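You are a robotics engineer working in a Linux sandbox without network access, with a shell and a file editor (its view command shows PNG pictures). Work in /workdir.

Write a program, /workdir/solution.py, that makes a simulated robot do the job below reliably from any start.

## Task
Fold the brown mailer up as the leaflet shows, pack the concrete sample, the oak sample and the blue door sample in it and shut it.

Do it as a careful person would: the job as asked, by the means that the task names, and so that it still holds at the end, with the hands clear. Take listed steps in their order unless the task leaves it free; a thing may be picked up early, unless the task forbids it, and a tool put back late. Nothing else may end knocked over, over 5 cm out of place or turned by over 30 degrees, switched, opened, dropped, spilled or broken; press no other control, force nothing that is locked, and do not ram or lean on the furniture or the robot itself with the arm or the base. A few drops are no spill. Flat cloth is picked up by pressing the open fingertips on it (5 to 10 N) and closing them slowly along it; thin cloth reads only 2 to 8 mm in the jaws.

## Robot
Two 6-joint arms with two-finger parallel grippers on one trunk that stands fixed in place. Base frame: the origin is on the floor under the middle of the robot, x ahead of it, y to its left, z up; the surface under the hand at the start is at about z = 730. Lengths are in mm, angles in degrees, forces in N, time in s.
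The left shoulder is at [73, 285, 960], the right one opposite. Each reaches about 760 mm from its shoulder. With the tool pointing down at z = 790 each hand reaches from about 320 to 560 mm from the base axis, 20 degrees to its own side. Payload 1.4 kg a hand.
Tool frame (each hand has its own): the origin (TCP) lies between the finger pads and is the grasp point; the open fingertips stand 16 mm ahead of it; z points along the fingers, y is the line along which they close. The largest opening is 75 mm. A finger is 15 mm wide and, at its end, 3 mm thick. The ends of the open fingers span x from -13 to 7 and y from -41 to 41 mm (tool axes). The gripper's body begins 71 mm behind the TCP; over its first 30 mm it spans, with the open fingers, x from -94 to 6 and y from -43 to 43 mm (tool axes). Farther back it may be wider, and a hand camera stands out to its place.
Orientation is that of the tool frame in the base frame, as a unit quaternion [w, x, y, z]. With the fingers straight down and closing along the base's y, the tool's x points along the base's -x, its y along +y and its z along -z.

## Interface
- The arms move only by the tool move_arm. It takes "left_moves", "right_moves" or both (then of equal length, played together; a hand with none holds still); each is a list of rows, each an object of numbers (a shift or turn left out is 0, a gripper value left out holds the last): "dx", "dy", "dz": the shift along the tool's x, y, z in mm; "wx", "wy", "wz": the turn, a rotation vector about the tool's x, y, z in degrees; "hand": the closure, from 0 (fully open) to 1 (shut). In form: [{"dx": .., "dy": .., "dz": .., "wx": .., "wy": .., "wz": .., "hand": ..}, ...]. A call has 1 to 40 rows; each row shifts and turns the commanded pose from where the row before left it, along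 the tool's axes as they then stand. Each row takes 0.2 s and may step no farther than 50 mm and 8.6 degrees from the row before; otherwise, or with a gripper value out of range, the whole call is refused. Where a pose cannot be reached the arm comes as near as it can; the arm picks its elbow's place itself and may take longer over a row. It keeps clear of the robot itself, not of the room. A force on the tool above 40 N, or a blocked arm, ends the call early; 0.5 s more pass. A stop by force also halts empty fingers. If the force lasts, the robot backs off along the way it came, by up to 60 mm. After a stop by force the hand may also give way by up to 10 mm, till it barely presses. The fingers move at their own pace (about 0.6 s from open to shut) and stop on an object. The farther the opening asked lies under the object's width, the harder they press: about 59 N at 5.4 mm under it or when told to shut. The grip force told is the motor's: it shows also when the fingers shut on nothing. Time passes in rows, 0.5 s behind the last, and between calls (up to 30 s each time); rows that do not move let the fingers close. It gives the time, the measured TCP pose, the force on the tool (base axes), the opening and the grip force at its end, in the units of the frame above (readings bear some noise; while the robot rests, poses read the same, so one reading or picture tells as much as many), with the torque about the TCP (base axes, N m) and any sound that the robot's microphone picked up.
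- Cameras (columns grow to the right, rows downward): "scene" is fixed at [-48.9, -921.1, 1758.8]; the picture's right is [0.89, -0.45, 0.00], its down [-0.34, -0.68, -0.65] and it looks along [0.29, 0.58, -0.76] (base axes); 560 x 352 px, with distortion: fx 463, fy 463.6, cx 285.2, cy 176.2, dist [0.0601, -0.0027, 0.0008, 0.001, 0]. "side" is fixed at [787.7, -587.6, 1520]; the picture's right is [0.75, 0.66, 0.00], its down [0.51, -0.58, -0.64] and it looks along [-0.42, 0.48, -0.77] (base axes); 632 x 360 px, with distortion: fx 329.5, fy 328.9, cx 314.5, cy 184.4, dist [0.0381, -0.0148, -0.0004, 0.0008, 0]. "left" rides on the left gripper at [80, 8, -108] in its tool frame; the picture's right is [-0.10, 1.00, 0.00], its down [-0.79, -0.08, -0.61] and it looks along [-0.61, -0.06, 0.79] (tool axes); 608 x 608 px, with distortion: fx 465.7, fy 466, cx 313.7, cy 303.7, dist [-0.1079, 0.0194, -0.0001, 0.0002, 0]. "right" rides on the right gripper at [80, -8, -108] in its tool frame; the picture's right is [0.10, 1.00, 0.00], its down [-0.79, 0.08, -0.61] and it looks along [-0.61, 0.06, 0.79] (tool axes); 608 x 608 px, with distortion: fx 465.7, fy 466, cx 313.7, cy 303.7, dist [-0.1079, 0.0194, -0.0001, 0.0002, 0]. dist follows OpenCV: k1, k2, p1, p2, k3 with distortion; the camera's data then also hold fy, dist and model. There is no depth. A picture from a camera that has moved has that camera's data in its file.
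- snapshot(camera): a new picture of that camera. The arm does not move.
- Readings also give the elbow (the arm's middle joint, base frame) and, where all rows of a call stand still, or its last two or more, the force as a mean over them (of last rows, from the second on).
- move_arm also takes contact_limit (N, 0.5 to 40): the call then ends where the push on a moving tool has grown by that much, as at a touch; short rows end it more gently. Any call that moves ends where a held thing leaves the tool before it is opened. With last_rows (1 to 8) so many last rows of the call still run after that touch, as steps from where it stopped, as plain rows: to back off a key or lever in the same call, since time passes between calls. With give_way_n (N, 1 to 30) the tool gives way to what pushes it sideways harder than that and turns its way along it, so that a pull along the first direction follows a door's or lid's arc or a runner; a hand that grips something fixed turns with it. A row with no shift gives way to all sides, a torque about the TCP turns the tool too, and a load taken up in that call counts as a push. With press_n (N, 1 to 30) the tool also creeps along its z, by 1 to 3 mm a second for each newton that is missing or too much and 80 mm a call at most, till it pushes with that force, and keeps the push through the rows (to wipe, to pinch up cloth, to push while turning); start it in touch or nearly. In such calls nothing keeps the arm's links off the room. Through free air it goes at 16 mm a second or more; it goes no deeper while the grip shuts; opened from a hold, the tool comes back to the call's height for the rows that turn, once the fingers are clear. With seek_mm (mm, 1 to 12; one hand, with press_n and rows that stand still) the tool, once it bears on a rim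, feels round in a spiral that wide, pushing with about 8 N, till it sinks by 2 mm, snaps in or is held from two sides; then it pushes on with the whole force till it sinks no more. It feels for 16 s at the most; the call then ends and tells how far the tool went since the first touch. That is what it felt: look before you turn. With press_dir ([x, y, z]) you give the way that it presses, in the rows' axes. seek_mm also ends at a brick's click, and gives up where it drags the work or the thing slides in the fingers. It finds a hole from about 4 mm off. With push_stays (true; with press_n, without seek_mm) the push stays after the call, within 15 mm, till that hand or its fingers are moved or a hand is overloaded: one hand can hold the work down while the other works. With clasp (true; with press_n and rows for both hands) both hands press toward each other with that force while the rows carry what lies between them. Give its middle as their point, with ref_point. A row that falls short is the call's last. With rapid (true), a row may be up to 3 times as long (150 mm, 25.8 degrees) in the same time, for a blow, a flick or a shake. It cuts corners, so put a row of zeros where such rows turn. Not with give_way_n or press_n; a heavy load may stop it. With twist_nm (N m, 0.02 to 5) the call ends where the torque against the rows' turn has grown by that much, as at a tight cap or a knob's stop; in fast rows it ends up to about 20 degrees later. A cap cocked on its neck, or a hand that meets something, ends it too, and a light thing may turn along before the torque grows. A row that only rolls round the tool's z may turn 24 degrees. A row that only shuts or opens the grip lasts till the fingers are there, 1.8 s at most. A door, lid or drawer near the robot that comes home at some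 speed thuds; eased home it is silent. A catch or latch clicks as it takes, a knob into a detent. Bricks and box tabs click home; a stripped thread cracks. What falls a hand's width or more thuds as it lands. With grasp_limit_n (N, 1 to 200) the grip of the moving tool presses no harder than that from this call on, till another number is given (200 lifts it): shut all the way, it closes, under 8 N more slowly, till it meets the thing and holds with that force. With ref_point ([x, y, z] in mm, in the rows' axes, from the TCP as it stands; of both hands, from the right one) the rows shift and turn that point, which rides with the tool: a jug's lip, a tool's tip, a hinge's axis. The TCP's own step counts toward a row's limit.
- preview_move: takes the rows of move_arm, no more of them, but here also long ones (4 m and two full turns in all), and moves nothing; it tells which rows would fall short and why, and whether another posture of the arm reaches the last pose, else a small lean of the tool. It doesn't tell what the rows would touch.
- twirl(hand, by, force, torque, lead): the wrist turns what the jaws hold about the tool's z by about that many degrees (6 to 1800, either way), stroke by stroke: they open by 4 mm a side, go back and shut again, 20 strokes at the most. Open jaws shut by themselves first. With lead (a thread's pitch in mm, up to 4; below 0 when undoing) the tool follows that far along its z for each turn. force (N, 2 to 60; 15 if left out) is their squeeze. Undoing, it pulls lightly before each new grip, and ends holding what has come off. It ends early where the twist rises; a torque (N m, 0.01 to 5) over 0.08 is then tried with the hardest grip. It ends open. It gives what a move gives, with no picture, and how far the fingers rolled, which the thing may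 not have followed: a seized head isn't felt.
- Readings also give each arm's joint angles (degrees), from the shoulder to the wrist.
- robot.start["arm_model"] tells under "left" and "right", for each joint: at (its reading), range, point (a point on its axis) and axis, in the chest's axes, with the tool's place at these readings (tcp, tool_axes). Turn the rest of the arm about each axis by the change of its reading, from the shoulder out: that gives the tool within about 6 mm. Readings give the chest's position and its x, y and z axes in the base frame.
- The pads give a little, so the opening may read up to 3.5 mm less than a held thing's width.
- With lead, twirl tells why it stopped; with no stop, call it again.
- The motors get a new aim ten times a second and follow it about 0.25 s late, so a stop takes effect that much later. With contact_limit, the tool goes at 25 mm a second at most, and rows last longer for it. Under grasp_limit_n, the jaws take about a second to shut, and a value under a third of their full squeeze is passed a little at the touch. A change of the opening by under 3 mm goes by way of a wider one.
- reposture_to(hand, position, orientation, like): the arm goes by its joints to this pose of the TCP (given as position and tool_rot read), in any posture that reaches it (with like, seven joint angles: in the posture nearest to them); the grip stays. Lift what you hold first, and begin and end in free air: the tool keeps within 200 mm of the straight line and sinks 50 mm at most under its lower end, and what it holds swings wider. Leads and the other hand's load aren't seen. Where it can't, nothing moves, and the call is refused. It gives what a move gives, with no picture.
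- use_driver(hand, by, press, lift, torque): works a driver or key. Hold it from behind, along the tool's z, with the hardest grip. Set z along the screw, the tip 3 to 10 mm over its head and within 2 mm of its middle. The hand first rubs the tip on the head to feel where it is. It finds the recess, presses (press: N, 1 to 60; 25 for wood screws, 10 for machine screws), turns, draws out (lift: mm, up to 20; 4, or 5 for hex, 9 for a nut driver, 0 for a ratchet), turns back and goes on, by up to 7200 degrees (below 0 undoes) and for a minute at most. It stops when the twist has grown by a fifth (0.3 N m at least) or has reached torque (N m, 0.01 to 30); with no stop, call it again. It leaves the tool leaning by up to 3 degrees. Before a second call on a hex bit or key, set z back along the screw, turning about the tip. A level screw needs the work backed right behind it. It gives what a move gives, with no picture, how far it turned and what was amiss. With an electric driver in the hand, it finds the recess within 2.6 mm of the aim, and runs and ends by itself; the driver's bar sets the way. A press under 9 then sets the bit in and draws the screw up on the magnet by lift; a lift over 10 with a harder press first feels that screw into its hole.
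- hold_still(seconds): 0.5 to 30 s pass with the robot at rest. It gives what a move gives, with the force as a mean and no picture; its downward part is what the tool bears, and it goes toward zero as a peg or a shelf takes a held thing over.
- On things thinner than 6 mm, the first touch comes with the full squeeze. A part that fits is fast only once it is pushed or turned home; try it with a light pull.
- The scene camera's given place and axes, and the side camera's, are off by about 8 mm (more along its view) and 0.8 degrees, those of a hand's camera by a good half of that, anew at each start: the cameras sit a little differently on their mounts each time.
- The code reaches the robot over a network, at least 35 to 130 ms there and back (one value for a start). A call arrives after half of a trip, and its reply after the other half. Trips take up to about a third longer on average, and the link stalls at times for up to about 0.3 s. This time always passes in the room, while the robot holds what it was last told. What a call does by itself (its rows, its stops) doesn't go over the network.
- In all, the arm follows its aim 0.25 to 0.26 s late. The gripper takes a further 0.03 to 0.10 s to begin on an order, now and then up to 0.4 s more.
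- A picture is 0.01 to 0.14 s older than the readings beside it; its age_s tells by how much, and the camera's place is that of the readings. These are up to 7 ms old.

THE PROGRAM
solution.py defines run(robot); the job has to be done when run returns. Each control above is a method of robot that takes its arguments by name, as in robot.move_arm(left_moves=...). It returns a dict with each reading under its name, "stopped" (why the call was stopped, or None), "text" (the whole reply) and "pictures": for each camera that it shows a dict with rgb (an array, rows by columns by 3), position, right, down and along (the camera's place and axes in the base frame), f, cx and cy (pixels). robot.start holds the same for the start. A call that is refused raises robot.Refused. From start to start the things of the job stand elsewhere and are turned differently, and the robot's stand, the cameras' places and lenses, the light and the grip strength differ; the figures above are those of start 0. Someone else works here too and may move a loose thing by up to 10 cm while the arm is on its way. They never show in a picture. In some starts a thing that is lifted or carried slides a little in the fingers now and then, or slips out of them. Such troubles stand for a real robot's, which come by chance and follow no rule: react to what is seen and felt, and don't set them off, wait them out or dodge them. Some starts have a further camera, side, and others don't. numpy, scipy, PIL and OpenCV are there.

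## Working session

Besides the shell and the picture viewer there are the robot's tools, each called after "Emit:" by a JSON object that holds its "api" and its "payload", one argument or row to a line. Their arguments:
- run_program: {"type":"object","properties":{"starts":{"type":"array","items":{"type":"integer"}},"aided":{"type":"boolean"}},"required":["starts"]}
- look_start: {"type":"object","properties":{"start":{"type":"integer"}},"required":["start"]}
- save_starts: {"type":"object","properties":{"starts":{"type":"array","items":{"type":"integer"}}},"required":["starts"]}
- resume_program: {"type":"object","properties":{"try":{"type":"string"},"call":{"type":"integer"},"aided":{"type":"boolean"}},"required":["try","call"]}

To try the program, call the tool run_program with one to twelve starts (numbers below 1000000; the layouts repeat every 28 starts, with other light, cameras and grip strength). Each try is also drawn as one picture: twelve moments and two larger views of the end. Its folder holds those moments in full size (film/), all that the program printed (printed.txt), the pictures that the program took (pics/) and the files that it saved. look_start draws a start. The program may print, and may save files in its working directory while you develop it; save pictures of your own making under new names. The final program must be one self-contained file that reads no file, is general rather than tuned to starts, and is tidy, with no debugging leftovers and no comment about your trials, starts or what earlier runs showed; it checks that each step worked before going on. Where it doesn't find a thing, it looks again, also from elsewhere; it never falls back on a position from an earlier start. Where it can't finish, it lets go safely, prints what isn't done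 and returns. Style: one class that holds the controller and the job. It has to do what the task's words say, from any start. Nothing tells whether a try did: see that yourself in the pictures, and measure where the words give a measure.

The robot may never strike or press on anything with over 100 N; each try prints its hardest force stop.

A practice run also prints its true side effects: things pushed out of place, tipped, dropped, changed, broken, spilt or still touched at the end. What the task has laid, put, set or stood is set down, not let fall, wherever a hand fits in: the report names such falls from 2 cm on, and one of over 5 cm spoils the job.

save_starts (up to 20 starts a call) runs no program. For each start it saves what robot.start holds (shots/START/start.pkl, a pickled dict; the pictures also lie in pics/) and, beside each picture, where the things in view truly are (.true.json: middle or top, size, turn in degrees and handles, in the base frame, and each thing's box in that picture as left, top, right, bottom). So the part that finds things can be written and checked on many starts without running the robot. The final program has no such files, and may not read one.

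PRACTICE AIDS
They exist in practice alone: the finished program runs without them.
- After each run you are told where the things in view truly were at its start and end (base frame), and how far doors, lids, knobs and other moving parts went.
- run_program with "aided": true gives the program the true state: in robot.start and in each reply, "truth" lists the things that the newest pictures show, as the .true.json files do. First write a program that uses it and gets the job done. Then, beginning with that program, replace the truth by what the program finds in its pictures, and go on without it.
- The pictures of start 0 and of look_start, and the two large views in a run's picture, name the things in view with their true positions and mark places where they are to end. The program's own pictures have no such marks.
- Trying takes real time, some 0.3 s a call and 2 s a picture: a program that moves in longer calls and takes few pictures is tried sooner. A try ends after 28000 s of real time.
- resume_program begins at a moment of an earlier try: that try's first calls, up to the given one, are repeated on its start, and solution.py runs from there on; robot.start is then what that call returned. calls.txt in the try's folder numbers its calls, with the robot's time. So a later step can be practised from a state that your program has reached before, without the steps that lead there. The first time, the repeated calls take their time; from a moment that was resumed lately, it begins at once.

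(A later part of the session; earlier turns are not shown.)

```bash
cd /workdir/dev; cat ctl.py
```

```text
class Setback(Exception):
    """A move or a step did not go as planned."""


class MailerJob:
    """Poses are the fingertips' place and the tool's axes, with the force to push with. Boxes are x, y, heading."""

    def __init__(self, robot):
        self.robot = robot
        self.now = dict(robot.start)
        chest = np.array(robot.start["chest position"])
        self.arms = {h: make_arm(robot.start["arm_model"][h], chest) for h in HANDS}
        self.command = {h: self.read_pose(h) for h in HANDS}
        self.aim = {h: self.joints(h) for h in HANDS}
        self.strain = {h: np.zeros(6) for h in HANDS}
        self.push = {h: NO_PUSH for h in HANDS}
        self.opening = {h: OPEN for h in HANDS}
        self.clicks = 0
        self.sights, self.blank_poses = [], []
        self.box = np.zeros(3)
        self.folds = self.former = {name: 0.0 for name in PANELS if name != "floor"}
        self.backdrop = {h: 0 for h in HANDS}
        self.samples, self.packed, self.lost_over_box = {}, [], set()
        self.failed_grasps = dict.fromkeys(SAMPLE_COLOURS, 0)
        self.locked, self.lid_gap = set(), np.inf
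        self.free = np.zeros(MAP.shape[:2])

    # ---- readings
    def joints(self, hand):
        return np.array(self.now[hand + "_joint angles"])[JOINTS]

    def read_pose(self, hand):
        return np.array(self.now[hand + "_position"], float), from_quat(self.now[hand + "_tool_rot"])

    def tip_at(self, hand, q):
        tcp, tool = true_forward(self.arms[hand], q)[:2]
        return tcp + tool @ TIP, tool, NO_PUSH

    def tip_pose(self, hand):
        return self.tip_at(hand, self.aim[hand] - self.strain[hand])

    def height_over(self, hand, pose):
        return self.tip_at(hand, self.joints(hand))[0][2] - pose[0][2]

    def picture(self, camera):
        reply = self.robot.snapshot(camera=camera)
        self.now.update(reply)
        return read_colours(make_camera(reply["pictures"][camera]))

    def true_camera(self, hand, q, cam, error):
        read, read_axes = forward(self.arms[hand], q)[:2]
        true, true_axes = true_forward(self.arms[hand], q, error)[:2]
        return dict(cam, at=true + true_axes @ (read_axes.T @ (cam["at"] - read) + error[9:12]),
                    axes=true_axes @ from_rotvec(error[6:9]) @ read_axes.T @ cam["axes"])

    def view(self, hand):
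        cam = self.picture(hand)
        return self.true_camera(hand, self.joints(hand), cam, self.arms[hand]["error"])

    # ---- motion
    def play(self, paths, openings=None, carrying=False, **options):
        """Send one row for each joint posture in the paths, rounded as the robot rounds them."""
        count, first = max(len(path) for path in paths.values()), 0
        while first < count:
            rows = {hand: [] for hand in paths}
            for i in range(first, min(first + 40, count)):
                for hand, path in paths.items():
                    self.aim[hand] = path[min(i, len(path) - 1)]
                    tcp, tool = forward(self.arms[hand], self.aim[hand])[:2]
                    last, last_tool = self.command[hand]
                    shift, turn = np.round(last_tool.T @ (tcp - last), 1), np.round(to_rotvec(last_tool.T @ tool), 2)
                    rows[hand].append(dict(zip(("dx", "dy", "dz", "wx", "wy", "wz"), map(float, (*shift, *turn)))))
                    self.command[hand] = last + last_tool @ shift, last_tool @ from_rotvec(turn)
                    if openings is not None:
                        self.opening[hand] = float(np.take(openings, i, mode="clip"))
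                        rows[hand][-1]["hand"] = 1 - self.opening[hand] / OPEN
            try:
                self.now.update(self.robot.move_arm(**{h + "_moves": r for h, r in rows.items()}, **options))
                stop = self.now["stopped"] or "a pose was out of reach" * ("out of reach" in self.now["text"])
            except self.robot.Refused as refusal:
                stop = str(refusal)
            self.clicks += self.now["text"].count("click")
            row = re.search(r"row (\d+)", stop)
            if "left the tool" in stop and row and not carrying:
                first += max(int(row.group(1)), 1)
                for hand, path in paths.items():
                    self.synchronise(hand, path[min(first, len(path)) - 1])
            elif stop:
                self.log("STOP", stop, *re.findall(r".*out of reach.*", self.now["text"]))  # dev
                for hand in paths:
                    self.strain[hand], self.push[hand] = np.zeros(6), NO_PUSH
                    self.synchronise(hand, self.joints(hand))
                raise Setback(stop)
            else:
                first += 40

    def synchronise(self, hand, q):
        """Make the commanded pose known exactly, by a move to a posture or to a pose a little higher."""
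        arm = self.arms[hand]
        here, tool = forward(arm, q)[:2]
        self.aim[hand], self.command[hand] = q, (here, tool)
        turn = np.roll(Rotation.from_matrix(tool).as_quat(), 1).tolist()
        for tcp in (here, here + [0, 0, 8], here + [12, 0, 12], here - 25 * tool[:, 2]):
            like = inverse(arm, tcp, tool, q, forward)[0]
            try:
                self.now.update(self.robot.reposture_to(hand=hand, position=tcp.tolist(), orientation=turn,
                                                        like=np.insert(like, 2, 0).tolist()))
            except self.robot.Refused:
                continue
            self.aim[hand], self.command[hand] = like, (tcp, tool)
            return

    def wait(self, seconds):
        self.now.update(self.robot.hold_still(seconds=seconds))

    def solve(self, hand, pose, seed=None):
        arm = self.arms[hand]
        return inverse(arm, pose[0] - pose[1] @ TIP, pose[1], arm["at"] if seed is None else seed)

    def ease(self, hand, pose):
        """How far a pose stays from the joints' limits and from the robot itself, in degrees or mm."""
        arm = self.arms[hand]
        q, miss = self.solve(hand, pose)
        return min(np.abs(arm["range"] - q[:, None]).min(), q[2] - 25, own_gaps(*arm_balls(arm, q)).min()) - miss

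    def joint_path(self, hand, start, goal, step=40.0, turn=7.5):
        poses = [forward(self.arms[hand], q)[:2] for q in np.linspace(start, goal, 9)]
        need = max(max(np.linalg.norm(a[0] - b[0]) / step, np.linalg.norm(to_rotvec(a[1].T @ b[1])) / turn)
                   for a, b in zip(poses, poses[1:]))
        return list(np.linspace(start, goal, int(8 * need) + 2)[1:])

    def tip_path(self, hand, way, step=30.0):
        """Joint postures that carry the fingertips straight through poses. The soft joints are strained to push."""
        arm, q = self.arms[hand], self.aim[hand]
        rest, path = q - self.strain[hand], []
        here = *self.tip_pose(hand)[:2], self.push[hand]
        for (tip, tool, push), (next_tip, next_tool, next_push) in zip([here, *way], way):
            spin = to_rotvec(tool.T @ next_tool)
            count = int(max(np.linalg.norm(next_tip - tip) / step, np.linalg.norm(spin) / 7,
                            np.linalg.norm(next_push - push) / 4) * 0.999) + 1
            for u in np.arange(1, count + 1) / count:
                place = tip + (next_tip - tip) * u
                rest, miss = self.solve(hand, (place, tool @ from_rotvec(spin * u)), rest)
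                if miss > 3: self.log("MISS", hand, np.round(place), round(miss, 1), np.round(rest))  # dev
                points, axes = true_forward(arm, rest)[2:]
                torque = cross(axes, place - points) @ (push + (next_push - push) * u) / 1000
                self.strain[hand] = torque * (SOFTNESS + arm["error"][18:24])
                path += self.joint_path(hand, q, rest + self.strain[hand], 48.0, 8.3)
                q = path[-1]
        self.aim[hand], self.push[hand] = q, way[-1][2]
        return path

    def stroke(self, hand, way, opening=None, step=12.0, **options):
        self.play({hand: self.tip_path(hand, way, step)}, opening, **options)

    def glide(self, hand, knots, step=9.0):
        """Pass through poses while the jaws go to the openings given with them, by steps of more than 3 mm."""
        path, openings = [], [self.opening[hand]]
        for pose, opening in knots:
            part = self.tip_path(hand, [pose], step)
            stages = np.clip(int(abs(opening - openings[-1]) / 3.3), 1, len(part))
            share = np.ceil(np.arange(1, len(part) + 1) * stages / len(part)) / stages
            openings += list(np.clip(openings[-1] + (opening - openings[-1]) * share, SHUT, OPEN))
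            path += part
        self.play({hand: path}, openings[1:])

    def lacking(self, hand, axes=(1, 1, 1)):
        """The further push that would bring the fingertips to where they are meant to be, along these axes."""
        arm, q = self.arms[hand], self.joints(hand)
        give = arm["error"][18:24]
        tcp, tool, points, joint_axes = true_forward(arm, q - (self.aim[hand] - q) * give / SOFTNESS)
        tip = tcp + tool @ TIP
        levers = cross(joint_axes, tip - points)
        compliance = levers.T @ (levers * np.radians(SOFTNESS + give)[:, None]) / 1000
        return np.linalg.solve(compliance, (self.tip_pose(hand)[0] - tip) * axes)

    def steer(self, hand, knots, step=6.0, most=9.0):
        """Glide from pose to pose, and push harder or softer so that the fingertips keep to them."""
        extra = NO_PUSH
        for (tip, tool, push), opening in knots:
            self.glide(hand, [((tip, tool, push + extra), opening)], step)
            extra = limited(extra + 0.8 * self.lacking(hand), most)

    def route(self, hand, goal, opening):
        """Joint postures that lead to a posture, clear of the card, the robot and what stands round the work.

        The arm cuts corners and tall card stands less surely, so that is given twice the room."""
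        arm, start, other = self.arms[hand], self.aim[hand], OTHER[hand]
        card = np.vstack([placed(COVER, self.box, folds) for folds in (self.folds, self.former)])
        other_arm = np.vstack(arm_balls(self.arms[other], self.aim[other] - self.strain[other]))
        things = np.vstack([balls(card[card[:, 2] > TABLE + 6], 0), other_arm + [0, 0, 0, 45]])
        tall = np.vstack([balls(card[card[:, 2] > TABLE + 100], 0), other_arm])
        low = np.maximum(arm["range"][:, 0] + [5, 5, 18, 5, 10, 5], np.minimum(start, goal) - [20, 35, 35, 35, 35, 35])
        high = np.minimum(arm["range"][:, 1] - [5, 5, 10, 5, 10, 5], np.maximum(start, goal) + [20, 35, 35, 35, 35, 35])

        def room(q):
            fingers, fore, upper = arm_balls(arm, q, opening)
            mine = np.vstack([fingers, fore])
            x, y, z, radius = mine.T
            return np.r_[gaps(mine, things), gaps(mine, tall) / 2, own_gaps(fingers, fore, upper),
                         z - radius - TABLE - 18,
                         0.3 * (np.maximum(z - 960, np.minimum(250 - y, 640 - x)) - radius) + 14]

        def judge(vias):
            knots, crowding, length = [start, *vias, goal], 0.0, 0.0
            for a, b in zip(knots, knots[1:]):
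                span = np.abs((b - a) * [1.5, 1.5, 1.3, 1, 0.7, 0.4]).max()
                length += np.linalg.norm(b - a)
                for q in np.linspace(b, a, int(span / 5) + 1, endpoint=False):
                    crowding += np.maximum(wanted - room(q), 0).max() ** 2
            return crowding + 0.1 * length, crowding, vias

        def higher(q, by):
            tcp, tool = true_forward(arm, q)[:2]
            return np.clip(inverse(arm, tcp + by * EZ, tool, q, steps=8)[0], low, high)

        wanted = np.minimum(np.minimum(room(start), room(goal)) - 2, 20)
        cost, crowding, vias = judge([])
        if crowding > 15:
            cost, crowding, vias = min((judge([higher(start, a), higher(goal, b)])
                                        for a, b in ((60, 60), (160, 60), (60, 160), (200, 200))), key=lambda v: v[0])
        chance = np.random.default_rng(0)
        for _ in range(250):
            if crowding <= 15:
                break
            shake = chance.normal(0, chance.choice([3, 8, 20]), (2, 6)) * (chance.random((2, 1)) < 0.7)
            trial = judge(list(np.clip(vias + shake, low, high)))
            if trial[0] < cost:
                cost, crowding, vias = trial
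        if crowding > 15: self.log("CROWDED", hand, round(crowding))  # dev
        knots = [start, *vias, goal]
        return [q for a, b in zip(knots, knots[1:]) for q in self.joint_path(hand, a, b)]

    def fly(self, hand, pose, opening):
        goal, miss = self.solve(hand, pose)
        if miss > 3: self.log("MISS fly", hand, np.round(pose[0]), round(miss, 1), np.round(goal))  # dev
        if miss > 15:
            raise Setback("a place is out of reach")
        self.play({hand: self.route(hand, goal, opening)}, opening)

    def watch_from(self, hand, q):
        """Go to a posture, and open the jaws at the end so that the camera sees between them."""
        if np.abs(self.aim[hand] - q).max() > 0.5:
            path = self.route(hand, q, self.opening[hand]) + [q]
            self.play({hand: path}, [self.opening[hand]] * (len(path) - 4) + [OPEN])

    def park(self, hands=HANDS):
        for hand in sorted(hands, key=lambda hand: -self.tip_pose(hand)[0][2]):
            if np.abs(self.aim[hand] - LOOKOUTS[hand]).max() > 0.5:
                with suppress(Setback):
                    self.watch_from(hand, LOOKOUTS[hand])
                self.watch_from(hand, LOOKOUTS[hand])
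                self.synchronise(hand, LOOKOUTS[hand])

    def lift_off(self, hands, by=70.0):
        self.play({h: self.tip_path(h, [backed(self.tip_pose(h), back) for back in (0, 8, by)]) for h in hands})

    def let_go(self, hand, opening=30.0):
        self.stroke(hand, [self.tip_pose(hand)])
        self.stroke(hand, [self.tip_pose(hand)], opening, grasp_limit_n=200)
        self.lift_off([hand], 95)

    # ---- calibration
    def sight(self, hand):
        """Note where a hand's camera stands to the flat blank, and fit the arms' errors anew."""
        cam = self.picture(hand)
        q = self.joints(hand)
        seen, information, agree = place_camera(self.true_camera(hand, q, cam, self.arms[hand]["error"]),
                                                self.blank_poses[-1], (5.0, 40.0))
        self.log("sight", hand, agree)  # dev
        if agree < 60:
            return
        turn, shift = box_frame(self.blank_poses[-1])
        both = np.kron(np.eye(2), turn)
        points, axes = forward(self.arms[hand], q)[2:]
        jitter = 0.06 * np.vstack([axes.T, np.radians(cross(axes, cam["at"] - points)).T])
        noise = 0.8 * np.linalg.inv(information + 1e-4 * np.eye(6)) + jitter @ jitter.T
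        self.sights.append(dict(hand=hand, q=q, cam=dict(at=cam["at"], axes=cam["axes"]),
                                at=turn.T @ (seen["at"] - shift), axes=turn.T @ seen["axes"],
                                whiten=np.linalg.inv(np.linalg.cholesky(both.T @ noise @ both)),
                                pose=len(self.blank_poses) - 1))
        self.calibrate()

    def sight_miss(self, sight, x):
        cam = self.true_camera(sight["hand"], sight["q"], sight["cam"], x[:24])
        turn, shift = box_frame(x[24:])
        return sight["whiten"] @ np.r_[to_rotvec(turn.T @ cam["axes"] @ sight["axes"].T),
                                       turn.T @ (cam["at"] - shift) - sight["at"]]

    def calibrate(self):
        """Fit both arms' errors and the blank's poses to all sights so far."""
        x = np.r_[self.arms["left"]["error"], self.arms["right"]["error"], np.ravel(self.blank_poses)]
        mean = np.r_[ERROR_MEAN, ERROR_MEAN, np.ravel(self.blank_poses)]
        weight = 1 / np.r_[ERROR_SPREAD, ERROR_SPREAD, np.tile([50, 50, 20], len(self.blank_poses))] ** 2
        for trusted in (np.inf, 6.0, 6.0):
            terms = [(np.arange(24) + 24 * i,
                      lambda e, arm=self.arms[h]: (true_forward(arm, arm["at"], e)[0] - arm["tcp"]) / 4)
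                     for i, h in enumerate(HANDS)]
            terms += [(np.r_[np.arange(24) + 24 * HANDS.index(s["hand"]), 48 + 3 * s["pose"] + np.arange(3)],
                       lambda y, s=s: self.sight_miss(s, y)) for s in self.sights]
            normal, pull, misses = np.diag(weight), weight * (x - mean), []
            for used, miss in terms:
                error, jac = jacobian(miss, x[used])
                misses.append(np.linalg.norm(error) + 1e-9)
                trust = min(1.0, trusted / misses[-1]) ** 2
                normal[np.ix_(used, used)] += trust * jac.T @ jac
                pull[used] += trust * jac.T @ error
            x = x - np.linalg.solve(normal, pull)
        self.arms["left"]["error"], self.arms["right"]["error"] = x[:24], x[24:48]
        self.blank_poses = list(x[48:].reshape(-1, 3))
        self.box = self.blank_poses[-1]
        self.misses = misses  # dev

    def sight_posture(self, hand, roll, chance):
        """A posture like those of the work, from which the camera sees much of the blank's rim."""
        turn, shift = box_frame(self.box)
        for _ in range(400):
            tip = chance.uniform((280, -330, 785), (520, 60, 885))
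            out = tip - self.arms[hand]["point"][0]
            tool = (rot(EZ, np.degrees(np.arctan2(out[1], out[0]))) @ rot(EY, chance.uniform(-45, 10))
                    @ rot(EX, chance.uniform(-30, 30)) @ leaning(0, 0, 180 + roll))
            x, y, z = ((RIM @ turn.T + shift - tip) @ tool + TIP - CAMERA).T
            shown = (-x > 0.12 * z) & (-x < 1.2 * z) & (np.abs(y) < 0.5 * np.hypot(x, z))
            if shown.sum() > 130 and self.ease(hand, (tip, tool)) > 8:
                return self.solve(hand, (tip, tool))[0]
        return LOOKOUTS[hand]

    def take_sights(self, rolls):
        """Sight the blank from many postures. If it has moved meanwhile, do so again."""
        chance = np.random.default_rng(len(self.sights))
        for _ in range(3):
            kept = len(self.sights), len(self.blank_poses), [self.arms[h]["error"] for h in HANDS]
            self.blank_poses.append(self.box)
            for hand in HANDS:
                self.sight(hand)
            for hand in HANDS:
                for roll in rolls:
                    self.watch_from(hand, self.sight_posture(hand, roll, chance))
                    self.sight(hand)
                self.park([hand])
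            self.blank_poses.append(self.box)
            for hand in HANDS:
                self.sight(hand)
            counts = [sum(s["hand"] == h for s in self.sights[kept[0]:]) for h in HANDS]
            self.log("sights", counts, np.array(self.misses), *self.blank_poses)  # dev
            if np.linalg.norm(self.blank_poses[-1] - self.blank_poses[-2]) < 6 and min(counts) >= len(rolls):
                return
            del self.sights[kept[0]:], self.blank_poses[kept[1]:]
            self.arms["left"]["error"], self.arms["right"]["error"] = kept[2]
            self.find_blank()
        raise Setback("the hands' cameras could not be placed on the blank")

    # ---- looking
    def find_blank(self):
        bias = -9.0 * (np.linalg.norm(MAP - (400, -150), axis=2) > 400)
        for view in (LOOKOUTS["left"], *BENCH_VIEWS[::-1]):
            self.watch_from("left", view)
            cams = [self.view("left"), self.view("right"), self.picture("scene")]
            self.park()
            found = [search_blank([cam], np.arange(-180, 180, 5), bias) for cam in cams]
            self.box, shows = max(found, key=lambda place: place[1])
            self.log("blank", self.box, round(shows, 2))  # dev
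            if shows > 0.8:
                return
        raise Setback("the flat mailer is not in sight")

    def note_backdrop(self):
        """Note what else looks like card from the lookouts."""
        for hand in HANDS:
            cam = self.view(hand)
            beside = 1 - grow(box_mask(cam, placed(OUTLINES, self.box, self.folds)), 14)
            self.backdrop[hand] = grow((cam["card"] > 0.4) * beside, 5)

    def look(self, hoped=None, hands=HANDS):
        """Go to the lookouts and fit the box to the pictures. Creases that were just worked start from hoped angles.

        If it fits badly, take new pictures and let it stand elsewhere, then also let all its creases go."""
        hoped = {**{wall: self.folds[wall] for wall in ("front", "back") if self.folds[wall] > 50}, **(hoped or {})}
        self.former, self.folds = self.folds, {**self.folds, **hoped}
        self.park(hands)
        fits = []
        for loose, doubt in ((hoped, 1.0), (hoped, 1.3), (self.folds, 2.0)):
            cams = [self.view(hand) for hand in hands]
            cams = [dict(cam, card=cam["card"] * (1 - self.backdrop[hand])) for hand, cam in zip(hands, cams)]
            self.keep(cams, hoped, hands)  # dev
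            fit = rough_box(cams, self.box, self.folds, {name: self.former[name] for name in loose}, roam=bool(fits))
            fit = fine_box(cams, *fit, loose)
            fits.append((doubt * max(misfit(cam, *fit) for cam in cams), *fit))
            if fits[-1][0] < 0.045:
                break
        error, self.box, self.folds = min(fits, key=lambda fit: fit[0])
        self.former = self.folds
        self.compare(np.array([100 * fit[0] for fit in fits]), hoped)  # dev
        if error > 0.15:
            raise Setback("the mailer is not in sight, or not in the shape that it should have")
```

```bash
cd /workdir/dev; cat build.py; cat x.py | head -120; cat plan.py
```

```text
import sys,base64,zlib,os,pickle,re,glob
os.chdir('/workdir/dev')
src=''.join(open(f).read() for f in ['core.py','model.py','see.py','plan.py','ctl.py','job.py'])
if sys.argv[1]=='final':
    src=''.join(l for l in src.splitlines(True) if not l.rstrip().endswith('# dev'))+'\n\ndef run(robot):\n    MailerJob(robot).work()\n'
else: src+=open('devx.py').read()+open(sys.argv[1]).read()
if len(sys.argv)>2:
    run=glob.glob('/workdir/runs/%s*'%sys.argv[2])[0]; raw=open(run+'/'+sys.argv[3]+'.pkl','rb').read()
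    src+='\nSTATE=%r\n'%base64.b64encode(zlib.compress(raw)).decode()
    t=pickle.loads(raw)['_t']; L=open(run+'/calls.txt').read().split('\n')
    print(run.split('/')[-1],t,[l[:60] for l in L if re.search(r'\b%s\b'%re.escape('%.1f'%t),l)])
compile(src,'s','exec'); open('/workdir/solution.py','w').write(src)


def run(robot):
    d = Dev(robot); d.go(d.work)
# ---- the plan. A lean is the fingers' tilt toward the box's x and y, and the bearing of the camera's side.
NO_PUSH = np.zeros(3)
SHUT, OPEN = 0.0, 75.0
OTHER = {"left": "right", "right": "left"}
SIGN = {"left": 1, "right": -1}
# The joint postures from which the hands' cameras watch the box, and those from which the left one scans the bench.
LOOKOUTS = {"left": np.array([37.0, -8, 90, 77, 84, -16]), "right": np.array([-6.0, -17, 97, 84, 72, -57])}
BENCH_VIEWS = np.array([[40.0, -10, 110, 80, 90, 45], [20, -20, 115, 75, 110, 85], [5, -20, 80, 80, 65, 100],
                        [0, -20, 115, 75, 90, -100], [-15, -20, 90, 75, 85, -100], [30, 5, 75, 70, 85, 0]])
# Where the box stands for each part of the work, and the circles that it sweeps meanwhile.
STATIONS = {"flat": (392, -90, -97), "back": (410, -65, -70), "right back ear": (440, -100, -29),
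            "left back ear": (440, -100, 27), "sides": (430, -130, 0), "packing": (385, -40, 0)}
SWEPT = (((440, -100), 275), ((385, -145), 286))
WORKPLACE = (np.linalg.norm(MAP - SWEPT[0][0], axis=2) < SWEPT[0][1] - 25) & (MAP > (330, -150)).all(2)
BLANK_MIDDLE = np.array([55.0, 0.0, 0.0])
PRESS_SPOTS = np.array([[x, y, CARD + 2] for x in range(-120, 311, 20) for y in range(-240, 241, 20)
                        if all(on_blank((x + dx, y + dy), 3) for dx in (-12, 12) for dy in (-12, 12))], float)
TIP_CORNERS = np.array([[x, s * y, z] for x, y, z in ((6.5, 2.5, 0), (-3, 2.5, 0), (-12, 3.5, -5)) for s in (1, -1)])
# Card springs back, so each crease is bent far past square and held there for some seconds.
DWELL = 5.0
# The ears in turn: the station, the ear's side and wall, and the lean of the hand that holds the blank.
EARS = (("right back ear", "right", "back", (18, -15, 240)), ("right back ear", "left", "front", (5, 10, 120)),
        ("left back ear", "right", "front", (5, -10, 210)), ("left back ear", "left", "back", (5, 10, 120)))
# An ear's sweep: its angle, the angle that its wall gives way to, and the hand's lean for each ear.
EAR_SWEEP = ((0, 78), (25, 82), (55, 84), (75, 83), (95, 81), (125, 76), (143, 74), (156, 72.5))
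EAR_LEANS = {
    "right back ear": [(-24, 40, 165), (0, 42, 150), (16, 40, 135), (24, 34, 120), (32, 32, 120), (40, 32, 120),
                       (45, 30, 120), (47, 29, 120)],
    "left back ear": [(-24, -48, 165), (0, -50, 180), (24, -56, 180), (44, -55, 180), (48, -42, 165), (42, -34, 140),
                      (40, -36, 124), (37, -34, 115)],
    "right front ear": [(24, 24, 105), (20, 20, 105), (14, 16, 105), (10, 16, 105), (8, 16, 105), (4, 16, 105),
                        (2, 16, 105), (0, 16, 105)],
}
EAR_LEANS["left front ear"] = [(x, -y, 360 - camera) for x, y, camera in EAR_LEANS["right front ear"]]
# A side's roll: the angles of its outer wall, top and inner wall, how far up the inner wall the leading fingertip
# lies, its push and its x, the hand's lean along and across the box, and the y of the trailing fingertip.
ROLL_SWEEP = ((3, 8, 14, 56, 0, 0, 20, 48, 0), (25, 9, 18, 56, 0, 4, 30, 48, 0), (50, 9, 20, 48, 1, 8, 38, 48, 0),
              (72, 8, 18, 34, 2, 10, 42, 46, 0), (88, 8, 18, 26, 2, 12, 42, 44, 104),
              (90, 25, 22, 26, 4, 12, 42, 42, 110), (90, 52, 24, 30, 4, 12, 42, 38, 105),
              (90, 78, 26, 36, 4, 12, 40, 30, 101), (90, 88, 36, 42, 3, 12, 40, 20, 102),
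              (90, 90, 55, 48, 1, 12, 40, 8, 104), (90, 90, 70, 52, 0, 12, 40, 0, 108))
# The angles of the finished tray's creases, and where its card stands while it is packed.
TRAY = {"front": 86, "back": 87, "lid": -5}
SIDE_WALL = {side: {f"{side} {part}": angle for part, angle in (("outer", 90), ("top", 83), ("inner", 97),
                                                                ("front ear", 90), ("back ear", 90))} for side in HANDS}
OPEN_BOX = balls(placed(COVER, STATIONS["packing"], {**TRAY, **SIDE_WALL["left"], **SIDE_WALL["right"]}), 0)
# A wing's sweep: its angle, how far out the fingertips touch it, and the hand's lean along and across the box.
WING_SWEEP = ((0, 47, 6, -42), (25, 48, 6, -40), (50, 49, 6, -34), (75, 48, 10, -28), (100, 46, 16, -26),
              (125, 46, 26, -26), (150, 46, 40, -26), (174, 46, 48, -30))
# The lid's sweep: the angles of the lid and the tuck flap, how far down the flap the leading fingertip lies, the
# hand's lean, how far the trailing finger stays off the lid, and the push along the box and down.
LID_SWEEP = ((20, 68, 42, 24, 18, 1, 1), (33, 90, 40, 22, 12, 1.5, 2), (44, 109, 38, 22, 6, 2.5, 3),
             (53, 114, 36, 22, 1, 2, 3), (64, 113, 32, 16, -1, 0, 3.5), (73, 107, 25, 10, -2, -2, 4.5),
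             (79, 99, 18, 7, -2, -3.5, 5.5))
# The lean of the fingers along a sample as it goes into the box, and where across the box each in turn is set down.
PACKING_LEAN = 28
SLOTS = (-37, 35, -2.7)
# Samples that are set aside at these distances leave room for each other.
PARKING_X = (360, 456, 552)
# Here the left hand can grasp a sample however it is turned.
HANDY = (410, 140)


def raised(pose, by):
    return pose[0] + by * EZ, pose[1], NO_PUSH


def backed(pose, by):
    return pose[0] - by * pose[1][:, 2], pose[1], NO_PUSH


def panel_point(panel, point, folds):
    turn, shift = panel_frames(folds)[panel]
    return turn @ point + shift


def face_point(panel, xy, folds, lean, gap=0.0):
    """Where the shut fingertips stand when they touch a panel's outer face at a place."""
    turn, shift = panel_frames(folds)[panel]
    normal = turn[:, 2]
    return turn @ [*xy, 0] + shift - normal * ((TIP_CORNERS @ leaning(*lean).T @ normal).max() + gap)


def grasp_pose(place, style, z=TABLE):
    """The pose of the fingertips round a sample, for a style: the end they come from, their lean and their tilt."""
    end, lean, tilt = style
    turn = rot(EZ, place[2] + end)
    return np.array([*place[:2], z + 6]) + turn @ [3, 0, 0], turn @ rot(EX, tilt) @ leaning(lean, 0, 180), NO_PUSH


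def room_to_work(place):
    """How far a sample stays from where the blank will pass."""
    corners = sample_corners(place)[:4, :2]
    return min(np.linalg.norm(corners - centre, axis=1).min() - radius for centre, radius in SWEPT)


def footprint(place, grown):
    return paint(MAP.shape[:2], [cells(sample_corners(place, grown)[:4])]) > 0
```

```bash
cd /workdir/dev; cat core.py; cat model.py; cat dry.py; cat off.py; grep -n "out of reach" ../runs/06*/log.txt ../runs/07*/log.txt | cut -c1-330 | head -30
```

```text
"""Fold the brown mailer, pack the three samples in it and shut it.

The hands' cameras first sight the flat blank to learn the arms' errors. After each step a model of the mailer's
panels is fitted to new pictures, and the step is repeated till it is seen, felt or heard to be done.
"""
import re
from contextlib import suppress
from itertools import product

import cv2
import numpy as np
from scipy.ndimage import map_coordinates
from scipy.spatial.distance import cdist
from scipy.spatial.transform import Rotation

HANDS = ("left", "right")
JOINTS = [0, 1, 3, 4, 5, 6]
TABLE = 730.0
CARD = 3.0
TIP = np.array([0.0, 0.0, 16.0])
CAMERA = np.array([80.0, 0.0, -108.0])
EX, EY, EZ = np.eye(3)


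def unit(v):
    v = np.asarray(v, float)
    return v / np.linalg.norm(v)


def limited(v, most):
    return v * min(1, most / (np.linalg.norm(v) + 1e-9))


def rot(axis, degrees):
    x, y, z = axis
    k = np.array([[0, -z, y], [z, 0, -x], [-y, x, 0]])
    a = np.radians(degrees)
    return np.eye(3) + np.sin(a) * k + (1 - np.cos(a)) * (k @ k)


def from_rotvec(v):
    angle = np.linalg.norm(v)
    return rot(np.asarray(v) / angle, angle) if angle > 1e-12 else np.eye(3)


def to_rotvec(m):
    v = np.array([m[2, 1] - m[1, 2], m[0, 2] - m[2, 0], m[1, 0] - m[0, 1]]) / 2
    s, c = np.linalg.norm(v), (np.trace(m) - 1) / 2
    if c < -0.9:
        return np.degrees(Rotation.from_matrix(m).as_rotvec())
    return np.degrees(v * (np.arctan2(s, c) / s if s > 1e-12 else 1.0))


def from_quat(q):
    return Rotation.from_quat([q[1], q[2], q[3], q[0]]).as_matrix()


def nearest_rotation(m):
    u, _, v = np.linalg.svd(m)
    return u @ v


def tool_axes(z, x):
    """The tool orientation whose fingers point along z, with the camera's side toward x."""
    z = unit(z)
    x = unit(np.asarray(x, float) - z * np.dot(x, z))
    return np.column_stack([x, np.cross(z, x), z])


def leaning(toward_x, toward_y, camera):
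    """Fingers down, their ends leaning by these angles, with the camera's side at this bearing."""
    z = unit([np.tan(np.radians(toward_x)), np.tan(np.radians(toward_y)), -1])
    side = rot(EZ, camera) @ EX
    return tool_axes(z, side - (z - EZ) * (z @ side) / (1 - z[2]))


def wrap(degrees):
    return (degrees + 180) % 360 - 180


def cross(a, b):
    return np.stack([a[..., 1] * b[..., 2] - a[..., 2] * b[..., 1],
                     a[..., 2] * b[..., 0] - a[..., 0] * b[..., 2],
                     a[..., 0] * b[..., 1] - a[..., 1] * b[..., 0]], -1)


# Errors of an arm: joint zeros (6), camera turn and shift (3, 3), base turn and shift (3, 3),
# joint give per N m of weight (6).
ERROR_MEAN = np.r_[np.zeros(18), 0, 0.035, 0.015, 0.3, 0.45, 0.1]
ERROR_SPREAD = np.r_[0.6, 0.8, 0.7, 2.0, 2.0, 3.0, [0.4] * 3, [3.5] * 3, 0.5, 1.0, 0.1, [15.0] * 3,
                     0.001, 0.015, 0.02, 0.15, 0.25, 0.1]
PLAY = np.array([0, 0, 0, 0.11, 0.1, 0.05])
SOFTNESS = 1 / np.array([5.0, 5.3, 6.0, 0.32, 0.23, 0.19])
LINK_KG = np.array([1.3, 0.9, 0.45, 0.4, 0.65])


def make_arm(model, chest):
    """The arm's model. Its elbow is kept from stretching fully."""
    axes, ranges = np.array(model["axis"])[JOINTS], np.array(model["range"], float)[JOINTS]
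    ranges[2, 0] += 14
    return dict(at=np.array(model["at"])[JOINTS], range=ranges,
                point=np.array(model["point"])[JOINTS] + chest,
                axis=axes / np.linalg.norm(axes, axis=1)[:, None],
                tcp=np.array(model["tcp"]) + chest,
                tool=nearest_rotation(np.array(model["tool_axes"]).T), error=ERROR_MEAN.copy())


def forward(arm, q):
    """TCP, tool axes, joint points and joint axes as the motors would read them."""
    turn, shift = np.eye(3), np.zeros(3)
    points, axes = np.empty((6, 3)), np.empty((6, 3))
    for k in range(6):
        points[k], axes[k] = turn @ arm["point"][k] + shift, turn @ arm["axis"][k]
        turn = turn @ rot(arm["axis"][k], q[k] - arm["at"][k])
        shift = points[k] - turn @ arm["point"][k]
    return turn @ arm["tcp"] + shift, turn @ arm["tool"], points, axes


def weight_torque(tcp, tool, points, axes):
    centres = np.vstack([(points[1:4] + points[2:5]) / 2, points[5], tcp + tool @ [-40, 0, -95]])
    torque = np.zeros(6)
    for k, (kg, centre) in enumerate(zip(LINK_KG, centres)):
        arm, axis = centre - points[:k + 2], axes[:k + 2]
        torque[:k + 2] -= 9.81e-3 * kg * (axis[:, 0] * arm[:, 1] - axis[:, 1] * arm[:, 0])
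    return torque


def true_forward(arm, q, error=None):
    """As forward, but where the arm really is."""
    e = arm["error"] if error is None else error
    torque = weight_torque(*forward(arm, q))
    tcp, tool, points, axes = forward(arm, q + e[:6] + e[18:24] * torque + PLAY * np.tanh(torque / 0.03))
    turn = from_rotvec(e[12:15])
    shift = arm["point"][0] + e[15:18] - turn @ arm["point"][0]
    return turn @ tcp + shift, turn @ tool, points @ turn.T + shift, axes @ turn.T


# Balls that cover a hand: their middles in the tool's axes, from the shut fingertips, and their radii.
HAND_BALLS = np.array([[1, 0, -6, 6], [-7, 0, -22, 14], [-17, 0, -45, 23], [-55, 0, -70, 25],
                       [-18, 22, -93, 28], [-18, -22, -93, 28], [-70, 22, -93, 28], [-70, -22, -93, 28],
                       [-44, 0, -135, 33], [-44, 0, -182, 38], [15, 0, -132, 14], [45, 0, -132, 14],
                       [86, 0, -131, 26], *([x, y, -90, 12] for x in (-86, -2) for y in (-42, 42))], float)


def balls(points, radius):
    return np.c_[points, np.broadcast_to(radius, len(points))]


def hand_balls(tip, tool, opening=0.0):
    cover = np.vstack([HAND_BALLS, *(HAND_BALLS[:2] + [0, y, 0, 0] for y in (opening / 2, -opening / 2))])
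    return balls(cover[:, :3] @ tool.T + tip, cover[:, 3])


def arm_balls(arm, q, opening=0.0):
    """Balls (x, y, z, radius) that cover the hand, the forearm and the upper arm."""
    tcp, tool, points, _ = true_forward(arm, q)
    steps = np.linspace(0, 1, 5)[:, None]
    fore = np.vstack([points[2] + (points[3] - points[2]) * steps, points[4]])
    upper = np.vstack([points[0], points[1] + (points[2] - points[1]) * steps[:4]])
    return hand_balls(tcp + tool @ TIP, tool, opening), balls(fore, 42), balls(upper, 42)


def gaps(these, others):
    """How far each ball stays from the nearest of the others."""
    return (cdist(these[:, :3], others[:, :3]) - others[:, 3]).min(1) - these[:, 3]


def own_gaps(fingers, fore, upper):
    """How far a hand stays from its upper arm, and the hand and forearm from the plate that the arms stand on."""
    x, _, z, radius = np.vstack([fingers, fore]).T
    return np.r_[gaps(fingers, upper), np.hypot(np.maximum(x - 163, 0), np.maximum(np.abs(z - 835) - 32, 0)) - radius]


def inverse(arm, tcp, tool, seed, model=true_forward, steps=40):
    """Joint readings that bring the tool to a pose, and what is left over in mm."""
    q = np.array(seed, float)
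    low, high = arm["range"][:, 0] + 1.5, arm["range"][:, 1] - 1.5
    for _ in range(steps):
        at, axes_now, points, axes = model(arm, q)
        miss = np.r_[tcp - at, 120 * np.radians(to_rotvec(tool @ axes_now.T))]
        if np.linalg.norm(miss) < 0.05:
            break
        jac, free = np.vstack([cross(axes, at - points).T, 120 * axes.T]), np.ones(6, bool)
        while True:
            step = np.degrees(np.linalg.solve((jac * free).T @ (jac * free) + 30 * np.eye(6), (jac * free).T @ miss))
            stuck = free & (((q <= low) & (step < 0)) | ((q >= high) & (step > 0)))
            if not stuck.any():
                break
            free &= ~stuck
        if np.abs(step).max() < 0.002:
            break
        q = np.clip(q + step * min(1, 25 / np.abs(step).max()), low, high)
    return q, np.linalg.norm(miss)


def make_camera(picture):
    return dict(rgb=picture.get("rgb"), at=np.array(picture["position"], float),
                axes=nearest_rotation(np.column_stack([picture["right"], picture["down"], picture["along"]])),
                f=np.array([picture["f"], picture.get("fy", picture["f"])]),
                c=np.array([picture["cx"], picture["cy"]]),
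                dist=np.array(picture.get("dist", np.zeros(5)), float))


def project(cam, points):
    local = (np.asarray(points, float) - cam["at"]) @ cam["axes"]
    depth = np.maximum(local[..., 2], 0.25 * np.hypot(local[..., 0], local[..., 1]) + 1e-3)
    x, y = local[..., 0] / depth, local[..., 1] / depth
    k1, k2, p1, p2, k3 = cam["dist"]
    r2 = np.minimum(x * x + y * y, 1.8)
    gain = 1 + r2 * (k1 + r2 * (k2 + r2 * k3))
    return np.stack([x * gain + 2 * p1 * x * y + p2 * (r2 + 2 * x * x),
                     y * gain + p1 * (r2 + 2 * y * y) + 2 * p2 * x * y], -1) * cam["f"] + cam["c"]


def moved(cam, x, about=None):
    turn = from_rotvec(x[:3])
    about = cam["at"] if about is None else about
    return dict(cam, axes=turn @ cam["axes"], at=about + turn @ (cam["at"] - about) + x[3:6])


# The blank, in its own frame: x from the floor's middle toward the lid, y to the left, z up from the table.
# Each panel: parent, a point on its crease, the crease's axis, and its outline while flat.
HINGE_Z = CARD / 2


def blank_panels():
    def both(half):
        return half + [(x, -y) for x, y in reversed(half)]

    panels = {
        "floor": (None, (0, 0), None, both([(-61.5, 103.4), (61.5, 103.4)])),
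        "front": ("floor", (-61.5, 0), EY, both([(-123.3, 1), (-126.5, 7.8), (-134.2, 11), (-134.2, 100),
                                                 (-61.5, 100)])),
        "back": ("floor", (61.5, 0), -EY, both([(61.5, 100), (134.3, 100)])),
        "lid": ("back", (134.3, 0), -EY, both([(134.3, 92.5), (254, 92.5)])),
        "tuck": ("lid", (254, 0), -EY, both([(254, 87.2), (296, 87.2), (308, 84), (316.5, 75.5), (319.7, 64)])),
    }
    ear = [(64.5, 100), (64.5, 152.4), (68.2, 156.4), (116.8, 156.4), (129.8, 131.9), (131.8, 100)]
    for side, s in (("left", 1), ("right", -1)):
        for name, parent, y, outline in (
                ("front ear", "front", 100, [(-x, y) for x, y in reversed(ear)]),
                ("back ear", "back", 100, ear),
                ("outer", "floor", 103.4, [(-62.6, 103.4), (-62.6, 176.2), (62.6, 176.2), (62.6, 103.4)]),
                ("top", side + " outer", 176.3, [(-58.6, 176.3), (-58.4, 183.3), (58.4, 183.3), (58.6, 176.3)]),
                ("inner", side + " top", 183.3, [(-58.4, 183.3), (-55.7, 252.9), (55.7, 252.9), (58.4, 183.3)]),
                ("wing", "lid", 92.5, [(136.5, 92.5), (137, 100.4), (148.8, 122.9), (165, 139.9), (186.5, 155.4),
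                                       (224.3, 155.4), (246, 92.5)])):
            panels[side + " " + name] = (parent, (0, s * y), s * EX, [(x, s * y) for x, y in outline][::s])
    return {name: dict(parent=parent, point=np.array([*point, HINGE_Z]), axis=axis, outline=np.array(outline, float))
            for name, (parent, point, axis, outline) in panels.items()}


PANELS = blank_panels()


def panel_frames(angles):
    """Turn and shift of each panel, in the blank's frame, for these crease angles."""
    frames = {}
    for name, panel in PANELS.items():
        if panel["parent"] is None:
            frames[name] = np.eye(3), np.zeros(3)
        else:
            turn, shift = frames[panel["parent"]]
            fold = turn @ rot(panel["axis"], angles.get(name, 0.0))
            frames[name] = fold, turn @ panel["point"] + shift - fold @ panel["point"]
    return frames


def box_frame(pose):
    return rot(EZ, pose[2]), np.array([pose[0], pose[1], TABLE])


def placed(points, pose, folds):
    """Points given for each panel of the flat blank, in the base frame."""
    turn, shift = box_frame(pose)
    return np.concatenate([points[name] @ r.T + t for name, (r, t) in panel_frames(folds).items()]) @ turn.T + shift


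def depth_in(outline, point):
    return cv2.pointPolygonTest(outline.astype(np.float32), (float(point[0]), float(point[1])), True)


def on_blank(point, margin=0.0):
    return any(depth_in(panel["outline"], point) > -margin for panel in PANELS.values())


def sides(outline):
    return zip(outline, np.roll(outline, -1, 0))


def rim_points(outline, step):
    return np.array([[*(a + (b - a) * u), HINGE_Z] for a, b in sides(outline)
                     for u in np.linspace(0, 1, int(np.linalg.norm(b - a) / step) + 1, endpoint=False)])


def cover_points(outline, step=11.0):
    low, high = outline.min(0) + step, outline.max(0)
    within = [(x, y, HINGE_Z) for x in np.arange(low[0], high[0], step) for y in np.arange(low[1], high[1], step)
              if depth_in(outline, (x, y)) > step / 2]
    return np.array([*rim_points(outline, step), *within])


def edge_points(outline, step=4.0):
    """Points along a panel's edges, each with one a little farther on and one on the panel's inner face."""
    points = []
    for a, b in sides(outline):
        length = np.linalg.norm(b - a)
        along = np.array([*(b - a) / length, 0])
        for u in np.linspace(2.5, length - 2.5, int(length / step) if length >= 9 else 0):
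            point = np.array([*a, HINGE_Z]) + u * along
            on_tab = abs(point[1]) > 250 and 18 < abs(point[0]) < 47
            if not on_tab:
                points.append([point, point + along, point + HINGE_Z * EZ])
    return np.array(points)


def flat_rim():
    """Points on the flat blank's outline, with their outward normals."""
    edges = np.concatenate(list(EDGES.values()))
    normals = cross(EZ, edges[:, 1] - edges[:, 0])
    free = [not on_blank(point, 1.5) for point in edges[:, 0] + 5 * normals]
    return edges[free, 2], normals[free]


COVER = {name: cover_points(panel["outline"]) for name, panel in PANELS.items()}
OUTLINES = {name: rim_points(panel["outline"], 40) for name, panel in PANELS.items()}
OUTLINE_ENDS = np.cumsum([len(points) for points in OUTLINES.values()])[:-1]
EDGES = {name: edge_points(panel["outline"]) for name, panel in PANELS.items()}
RIM, RIM_NORMALS = flat_rim()
SAMPLE = np.array([[x, y, z] for z in (16, 0) for x, y in ((37.5, 24), (-37.5, 24), (-37.5, -24), (37.5, -24))])
SAMPLE_COLOURS = {"concrete": "grey", "oak": "card", "blue": "blue"}


def sample_corners(pose, grown=(0, 0)):
    turn, shift = box_frame(pose)
    return (SAMPLE + np.sign(SAMPLE) * [*grown, 0]) @ turn.T + shift


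exec(open('off.py').read())
import vis,sys
class Dry(Dev):
    def log(s,*a):
        if a[0] in ('MISS','MISS fly','CROWDED','nudge'): print('  ',s.step,*a)
        if a[0]=='STEP': s.step=a[1]
        if a[0]=='slide': print('s%d/%d%s'%(a[2],a[3],'' if len(a[4])==2 else '*'),end=' ')
        if a[0]=='aside': print('aside',a[1],np.round(a[2]),a[3],a[4],None if a[5] is None else np.round(a[5]),end=' ')
    step='';rows=0
    def play(s,paths,openings=None,carrying=False,**o):
        s.rows+=max(map(len,paths.values()))+2.5
        for h,p in paths.items():
            s.aim[h]=p[-1]; s.now[h+'_joint angles']=np.insert(p[-1]-s.strain[h],2,0)
            if openings is not None: s.opening[h]=float(np.atleast_1d(openings)[-1]); s.now[h+'_grip_width']=max(s.opening[h],47)
    def synchronise(s,h,q): pass
    def wait(s,t): s.rows+=5*t
    def lacking(s,h,a=0): s.clicks+=1; return NO_PUSH
    def look(s,hoped=None,hands=HANDS):
        s.former,s.folds=s.folds,{**s.folds,**(hoped or {})}; s.park(hands); s.former=s.folds
    def find_blank(s): pass
    def take_sights(s,r): pass
    def note_backdrop(s): pass
    def keep_inside(s): pass
    def mark(s,n): pass
    def find_samples(s): s.watch_from("left",BENCH_VIEWS[3]); s.free=(MAP[...,1]<295)&(MAP[...,0]>200)&(paint(MAP.shape[:2],np.split(cells(placed(OUTLINES,s.box,s.folds)),OUTLINE_ENDS))==0)
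    def survey(s): s.find_samples()
    def close_look(s,name,pose): s.fly("left", backed(pose, 90), 69.0)
for k in map(int,sys.argv[1:]):
    class R: start=pickle.load(open(f'/workdir/shots/{k}/start.pkl','rb'))
    d=Dry(R); T=vis.truth(k); R_,t=vis.truepose(T); d.box=np.array([*t[:2],np.degrees(np.arctan2(R_[1,0],R_[0,0]))])
    d.samples={n:np.array([*t['centre'][:2],t['yaw']+90]) for n in SAMPLE_COLOURS for kk,t in T.items() if kk.startswith(n)}
    t0=time.time(); print('start',k); d.work(); print(round(d.rows/5),'s sim',round(time.time()-t0),'s cpu')
import pickle,glob
exec(''.join(open('/workdir/dev/'+f).read() for f in ['core.py','model.py','see.py','plan.py','ctl.py','job.py','devx.py']))
Dev.log=lambda s,*a:print(*a)
def load(run,name):
    d=Dev.__new__(Dev); d.__dict__.update(pickle.load(open(glob.glob('/workdir/runs/%s*'%run)[0]+'/'+name+'.pkl','rb'))); return d
def fresh(s):
    class R: start=pickle.load(open(f'/workdir/shots/{s}/start.pkl','rb'))
    return Dev(R)
../runs/067_start37/log.txt:451:947 STOP time: 946.9 left_position: [298.2, 230.9, 808.4] left_tool_rot: [0.259, 0.17, 0.95, -0.043] left_contact_force: [-1.2, 1.2, -0.3] left_ft_torque: [-0.04, 0.01, 0.01] left_grip_width: 69.4 left_grasp_force: 0.1 left_joint angles: [15.5, -6.0, 0.0, 156.9, -1.4, 88.0, -4.2] left_elbow: [53.4
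../runs/067_start37/log.txt:464:980 STOP time: 979.8 left_position: [297.7, 231.2, 809.2] left_tool_rot: [0.26, 0.162, 0.951, -0.038] left_contact_force: [-1.6, 0.9, 0.3] left_ft_torque: [0.01, 0.0, 0.04] left_grip_width: 69.1 left_grasp_force: 0.0 left_joint angles: [16.0, -6.4, 0.0, 156.9, -1.0, 89.0, -3.0] left_elbow: [50.3, 
../runs/067_start37/log.txt:477:1013 STOP time: 1012.9 left_position: [297.6, 230.9, 809.0] left_tool_rot: [0.259, 0.167, 0.95, -0.04] left_contact_force: [-1.8, 0.7, 0.4] left_ft_torque: [0.0, -0.01, -0.04] left_grip_width: 68.8 left_grasp_force: 0.0 left_joint angles: [15.8, -6.3, 0.0, 156.8, -0.9, 88.5, -3.7] left_elbow: [51.
../runs/067_start37/log.txt:490:1046 STOP time: 1045.6 left_position: [298.0, 229.4, 809.2] left_tool_rot: [0.26, 0.151, 0.953, -0.035] left_contact_force: [-0.3, -0.1, -0.5] left_ft_torque: [0.01, -0.01, 0.03] left_grip_width: 69.2 left_grasp_force: 0.1 left_joint angles: [16.8, -6.1, 0.0, 156.7, -1.0, 90.1, -1.2] left_elbow: [
../runs/067_start37/log.txt:503:1078 STOP time: 1078.1 left_position: [298.0, 229.5, 809.1] left_tool_rot: [0.259, 0.151, 0.953, -0.037] left_contact_force: [1.4, -1.1, -1.1] left_ft_torque: [-0.01, 0.03, 0.04] left_grip_width: 69.1 left_grasp_force: 0.0 left_joint angles: [16.6, -6.1, 0.0, 156.6, -0.9, 89.8, -1.3] left_elbow: [
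../runs/067_start37/log.txt:516:1111 STOP time: 1110.8 left_position: [297.5, 230.6, 808.7] left_tool_rot: [0.262, 0.154, 0.952, -0.038] left_contact_force: [-1.1, 0.9, 1.3] left_ft_torque: [-0.02, 0.01, -0.01] left_grip_width: 69.0 left_grasp_force: 0.0 left_joint angles: [16.3, -6.4, 0.0, 157.2, -1.5, 89.5, -1.9] left_elbow: [
../runs/067_start39/log.txt:410:889 STOP time: 889.2 left_position: [110.5, -108.7, 1246.5] left_tool_rot: [0.269, 0.087, 0.882, -0.377] left_contact_force: [1.0, 0.9, -2.3] left_ft_torque: [-0.04, -0.02, 0.02] left_grip_width: 69.5 left_grasp_force: 0.0 left_joint angles: [86.1, 9.7, 0.0, 45.1, 72.8, 111.1, 64.4] left_elbow: [6
../runs/068_start28/log.txt:67:133 STOP a pose was out of reach left hand out of reach, approached as far as the arm can: row 3 (row 3: the arm would meet the robot's body; short by 6.0 mm and 0.0 degrees)
../runs/068_start28/log.txt:91:207 STOP a pose was out of reach left hand out of reach, approached as far as the arm can: row 3 (row 3: the arm would meet the robot's body; short by 4.0 mm and 0.0 degrees)
../runs/068_start28/log.txt:105:242 STOP a pose was out of reach left hand out of reach, approached as far as the arm can: row 3 (row 3: the arm would meet the robot's body; short by 6.0 mm and 0.0 degrees)
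../runs/068_start40/log.txt:509:1023 STOP a pose was out of reach right hand out of reach, approached as far as the arm can: row 1 (row 1: the arm can't take that pose from this posture; short by 0.0 mm and 3.0 degrees)
../runs/071_start38/log.txt:562:1165 STOP a pose was out of reach right hand out of reach, approached as far as the arm can: row 32 (row 32: the arm can't take that pose from this posture; short by 10.0 mm and 2.0 degrees)
../runs/072_start44/log.txt:57:819 STOP a pose was out of reach right hand out of reach, approached as far as the arm can: row 5 (row 5: the arm would meet the robot's body; short by 12.0 mm and 0.0 degrees)
../runs/073_start71/log.txt:409:887 STOP a pose was out of reach right hand out of reach, approached as far as the arm can: row 10 (row 10: the arm can't take that pose from this posture; short by 6.0 mm and 1.0 degrees)
../runs/076_start117/log.txt:442:904 STOP a pose was out of reach left hand out of reach, approached as far as the arm can: row 1 (row 1: the arm would meet the robot's body; short by 3.0 mm and 0.0 degrees)
../runs/076_start117/log.txt:455:931 STOP a pose was out of reach left hand out of reach, approached as far as the arm can: row 2 (row 2: the arm would meet the robot's body; short by 24.0 mm and 0.0 degrees)
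../runs/078_start129/log.txt:563:1062 STOP a pose was out of reach right hand out of reach, approached as far as the arm can: row 36 (row 36: the arm can't take that pose from this posture; short by 21.0 mm and 4.0 degrees)
```

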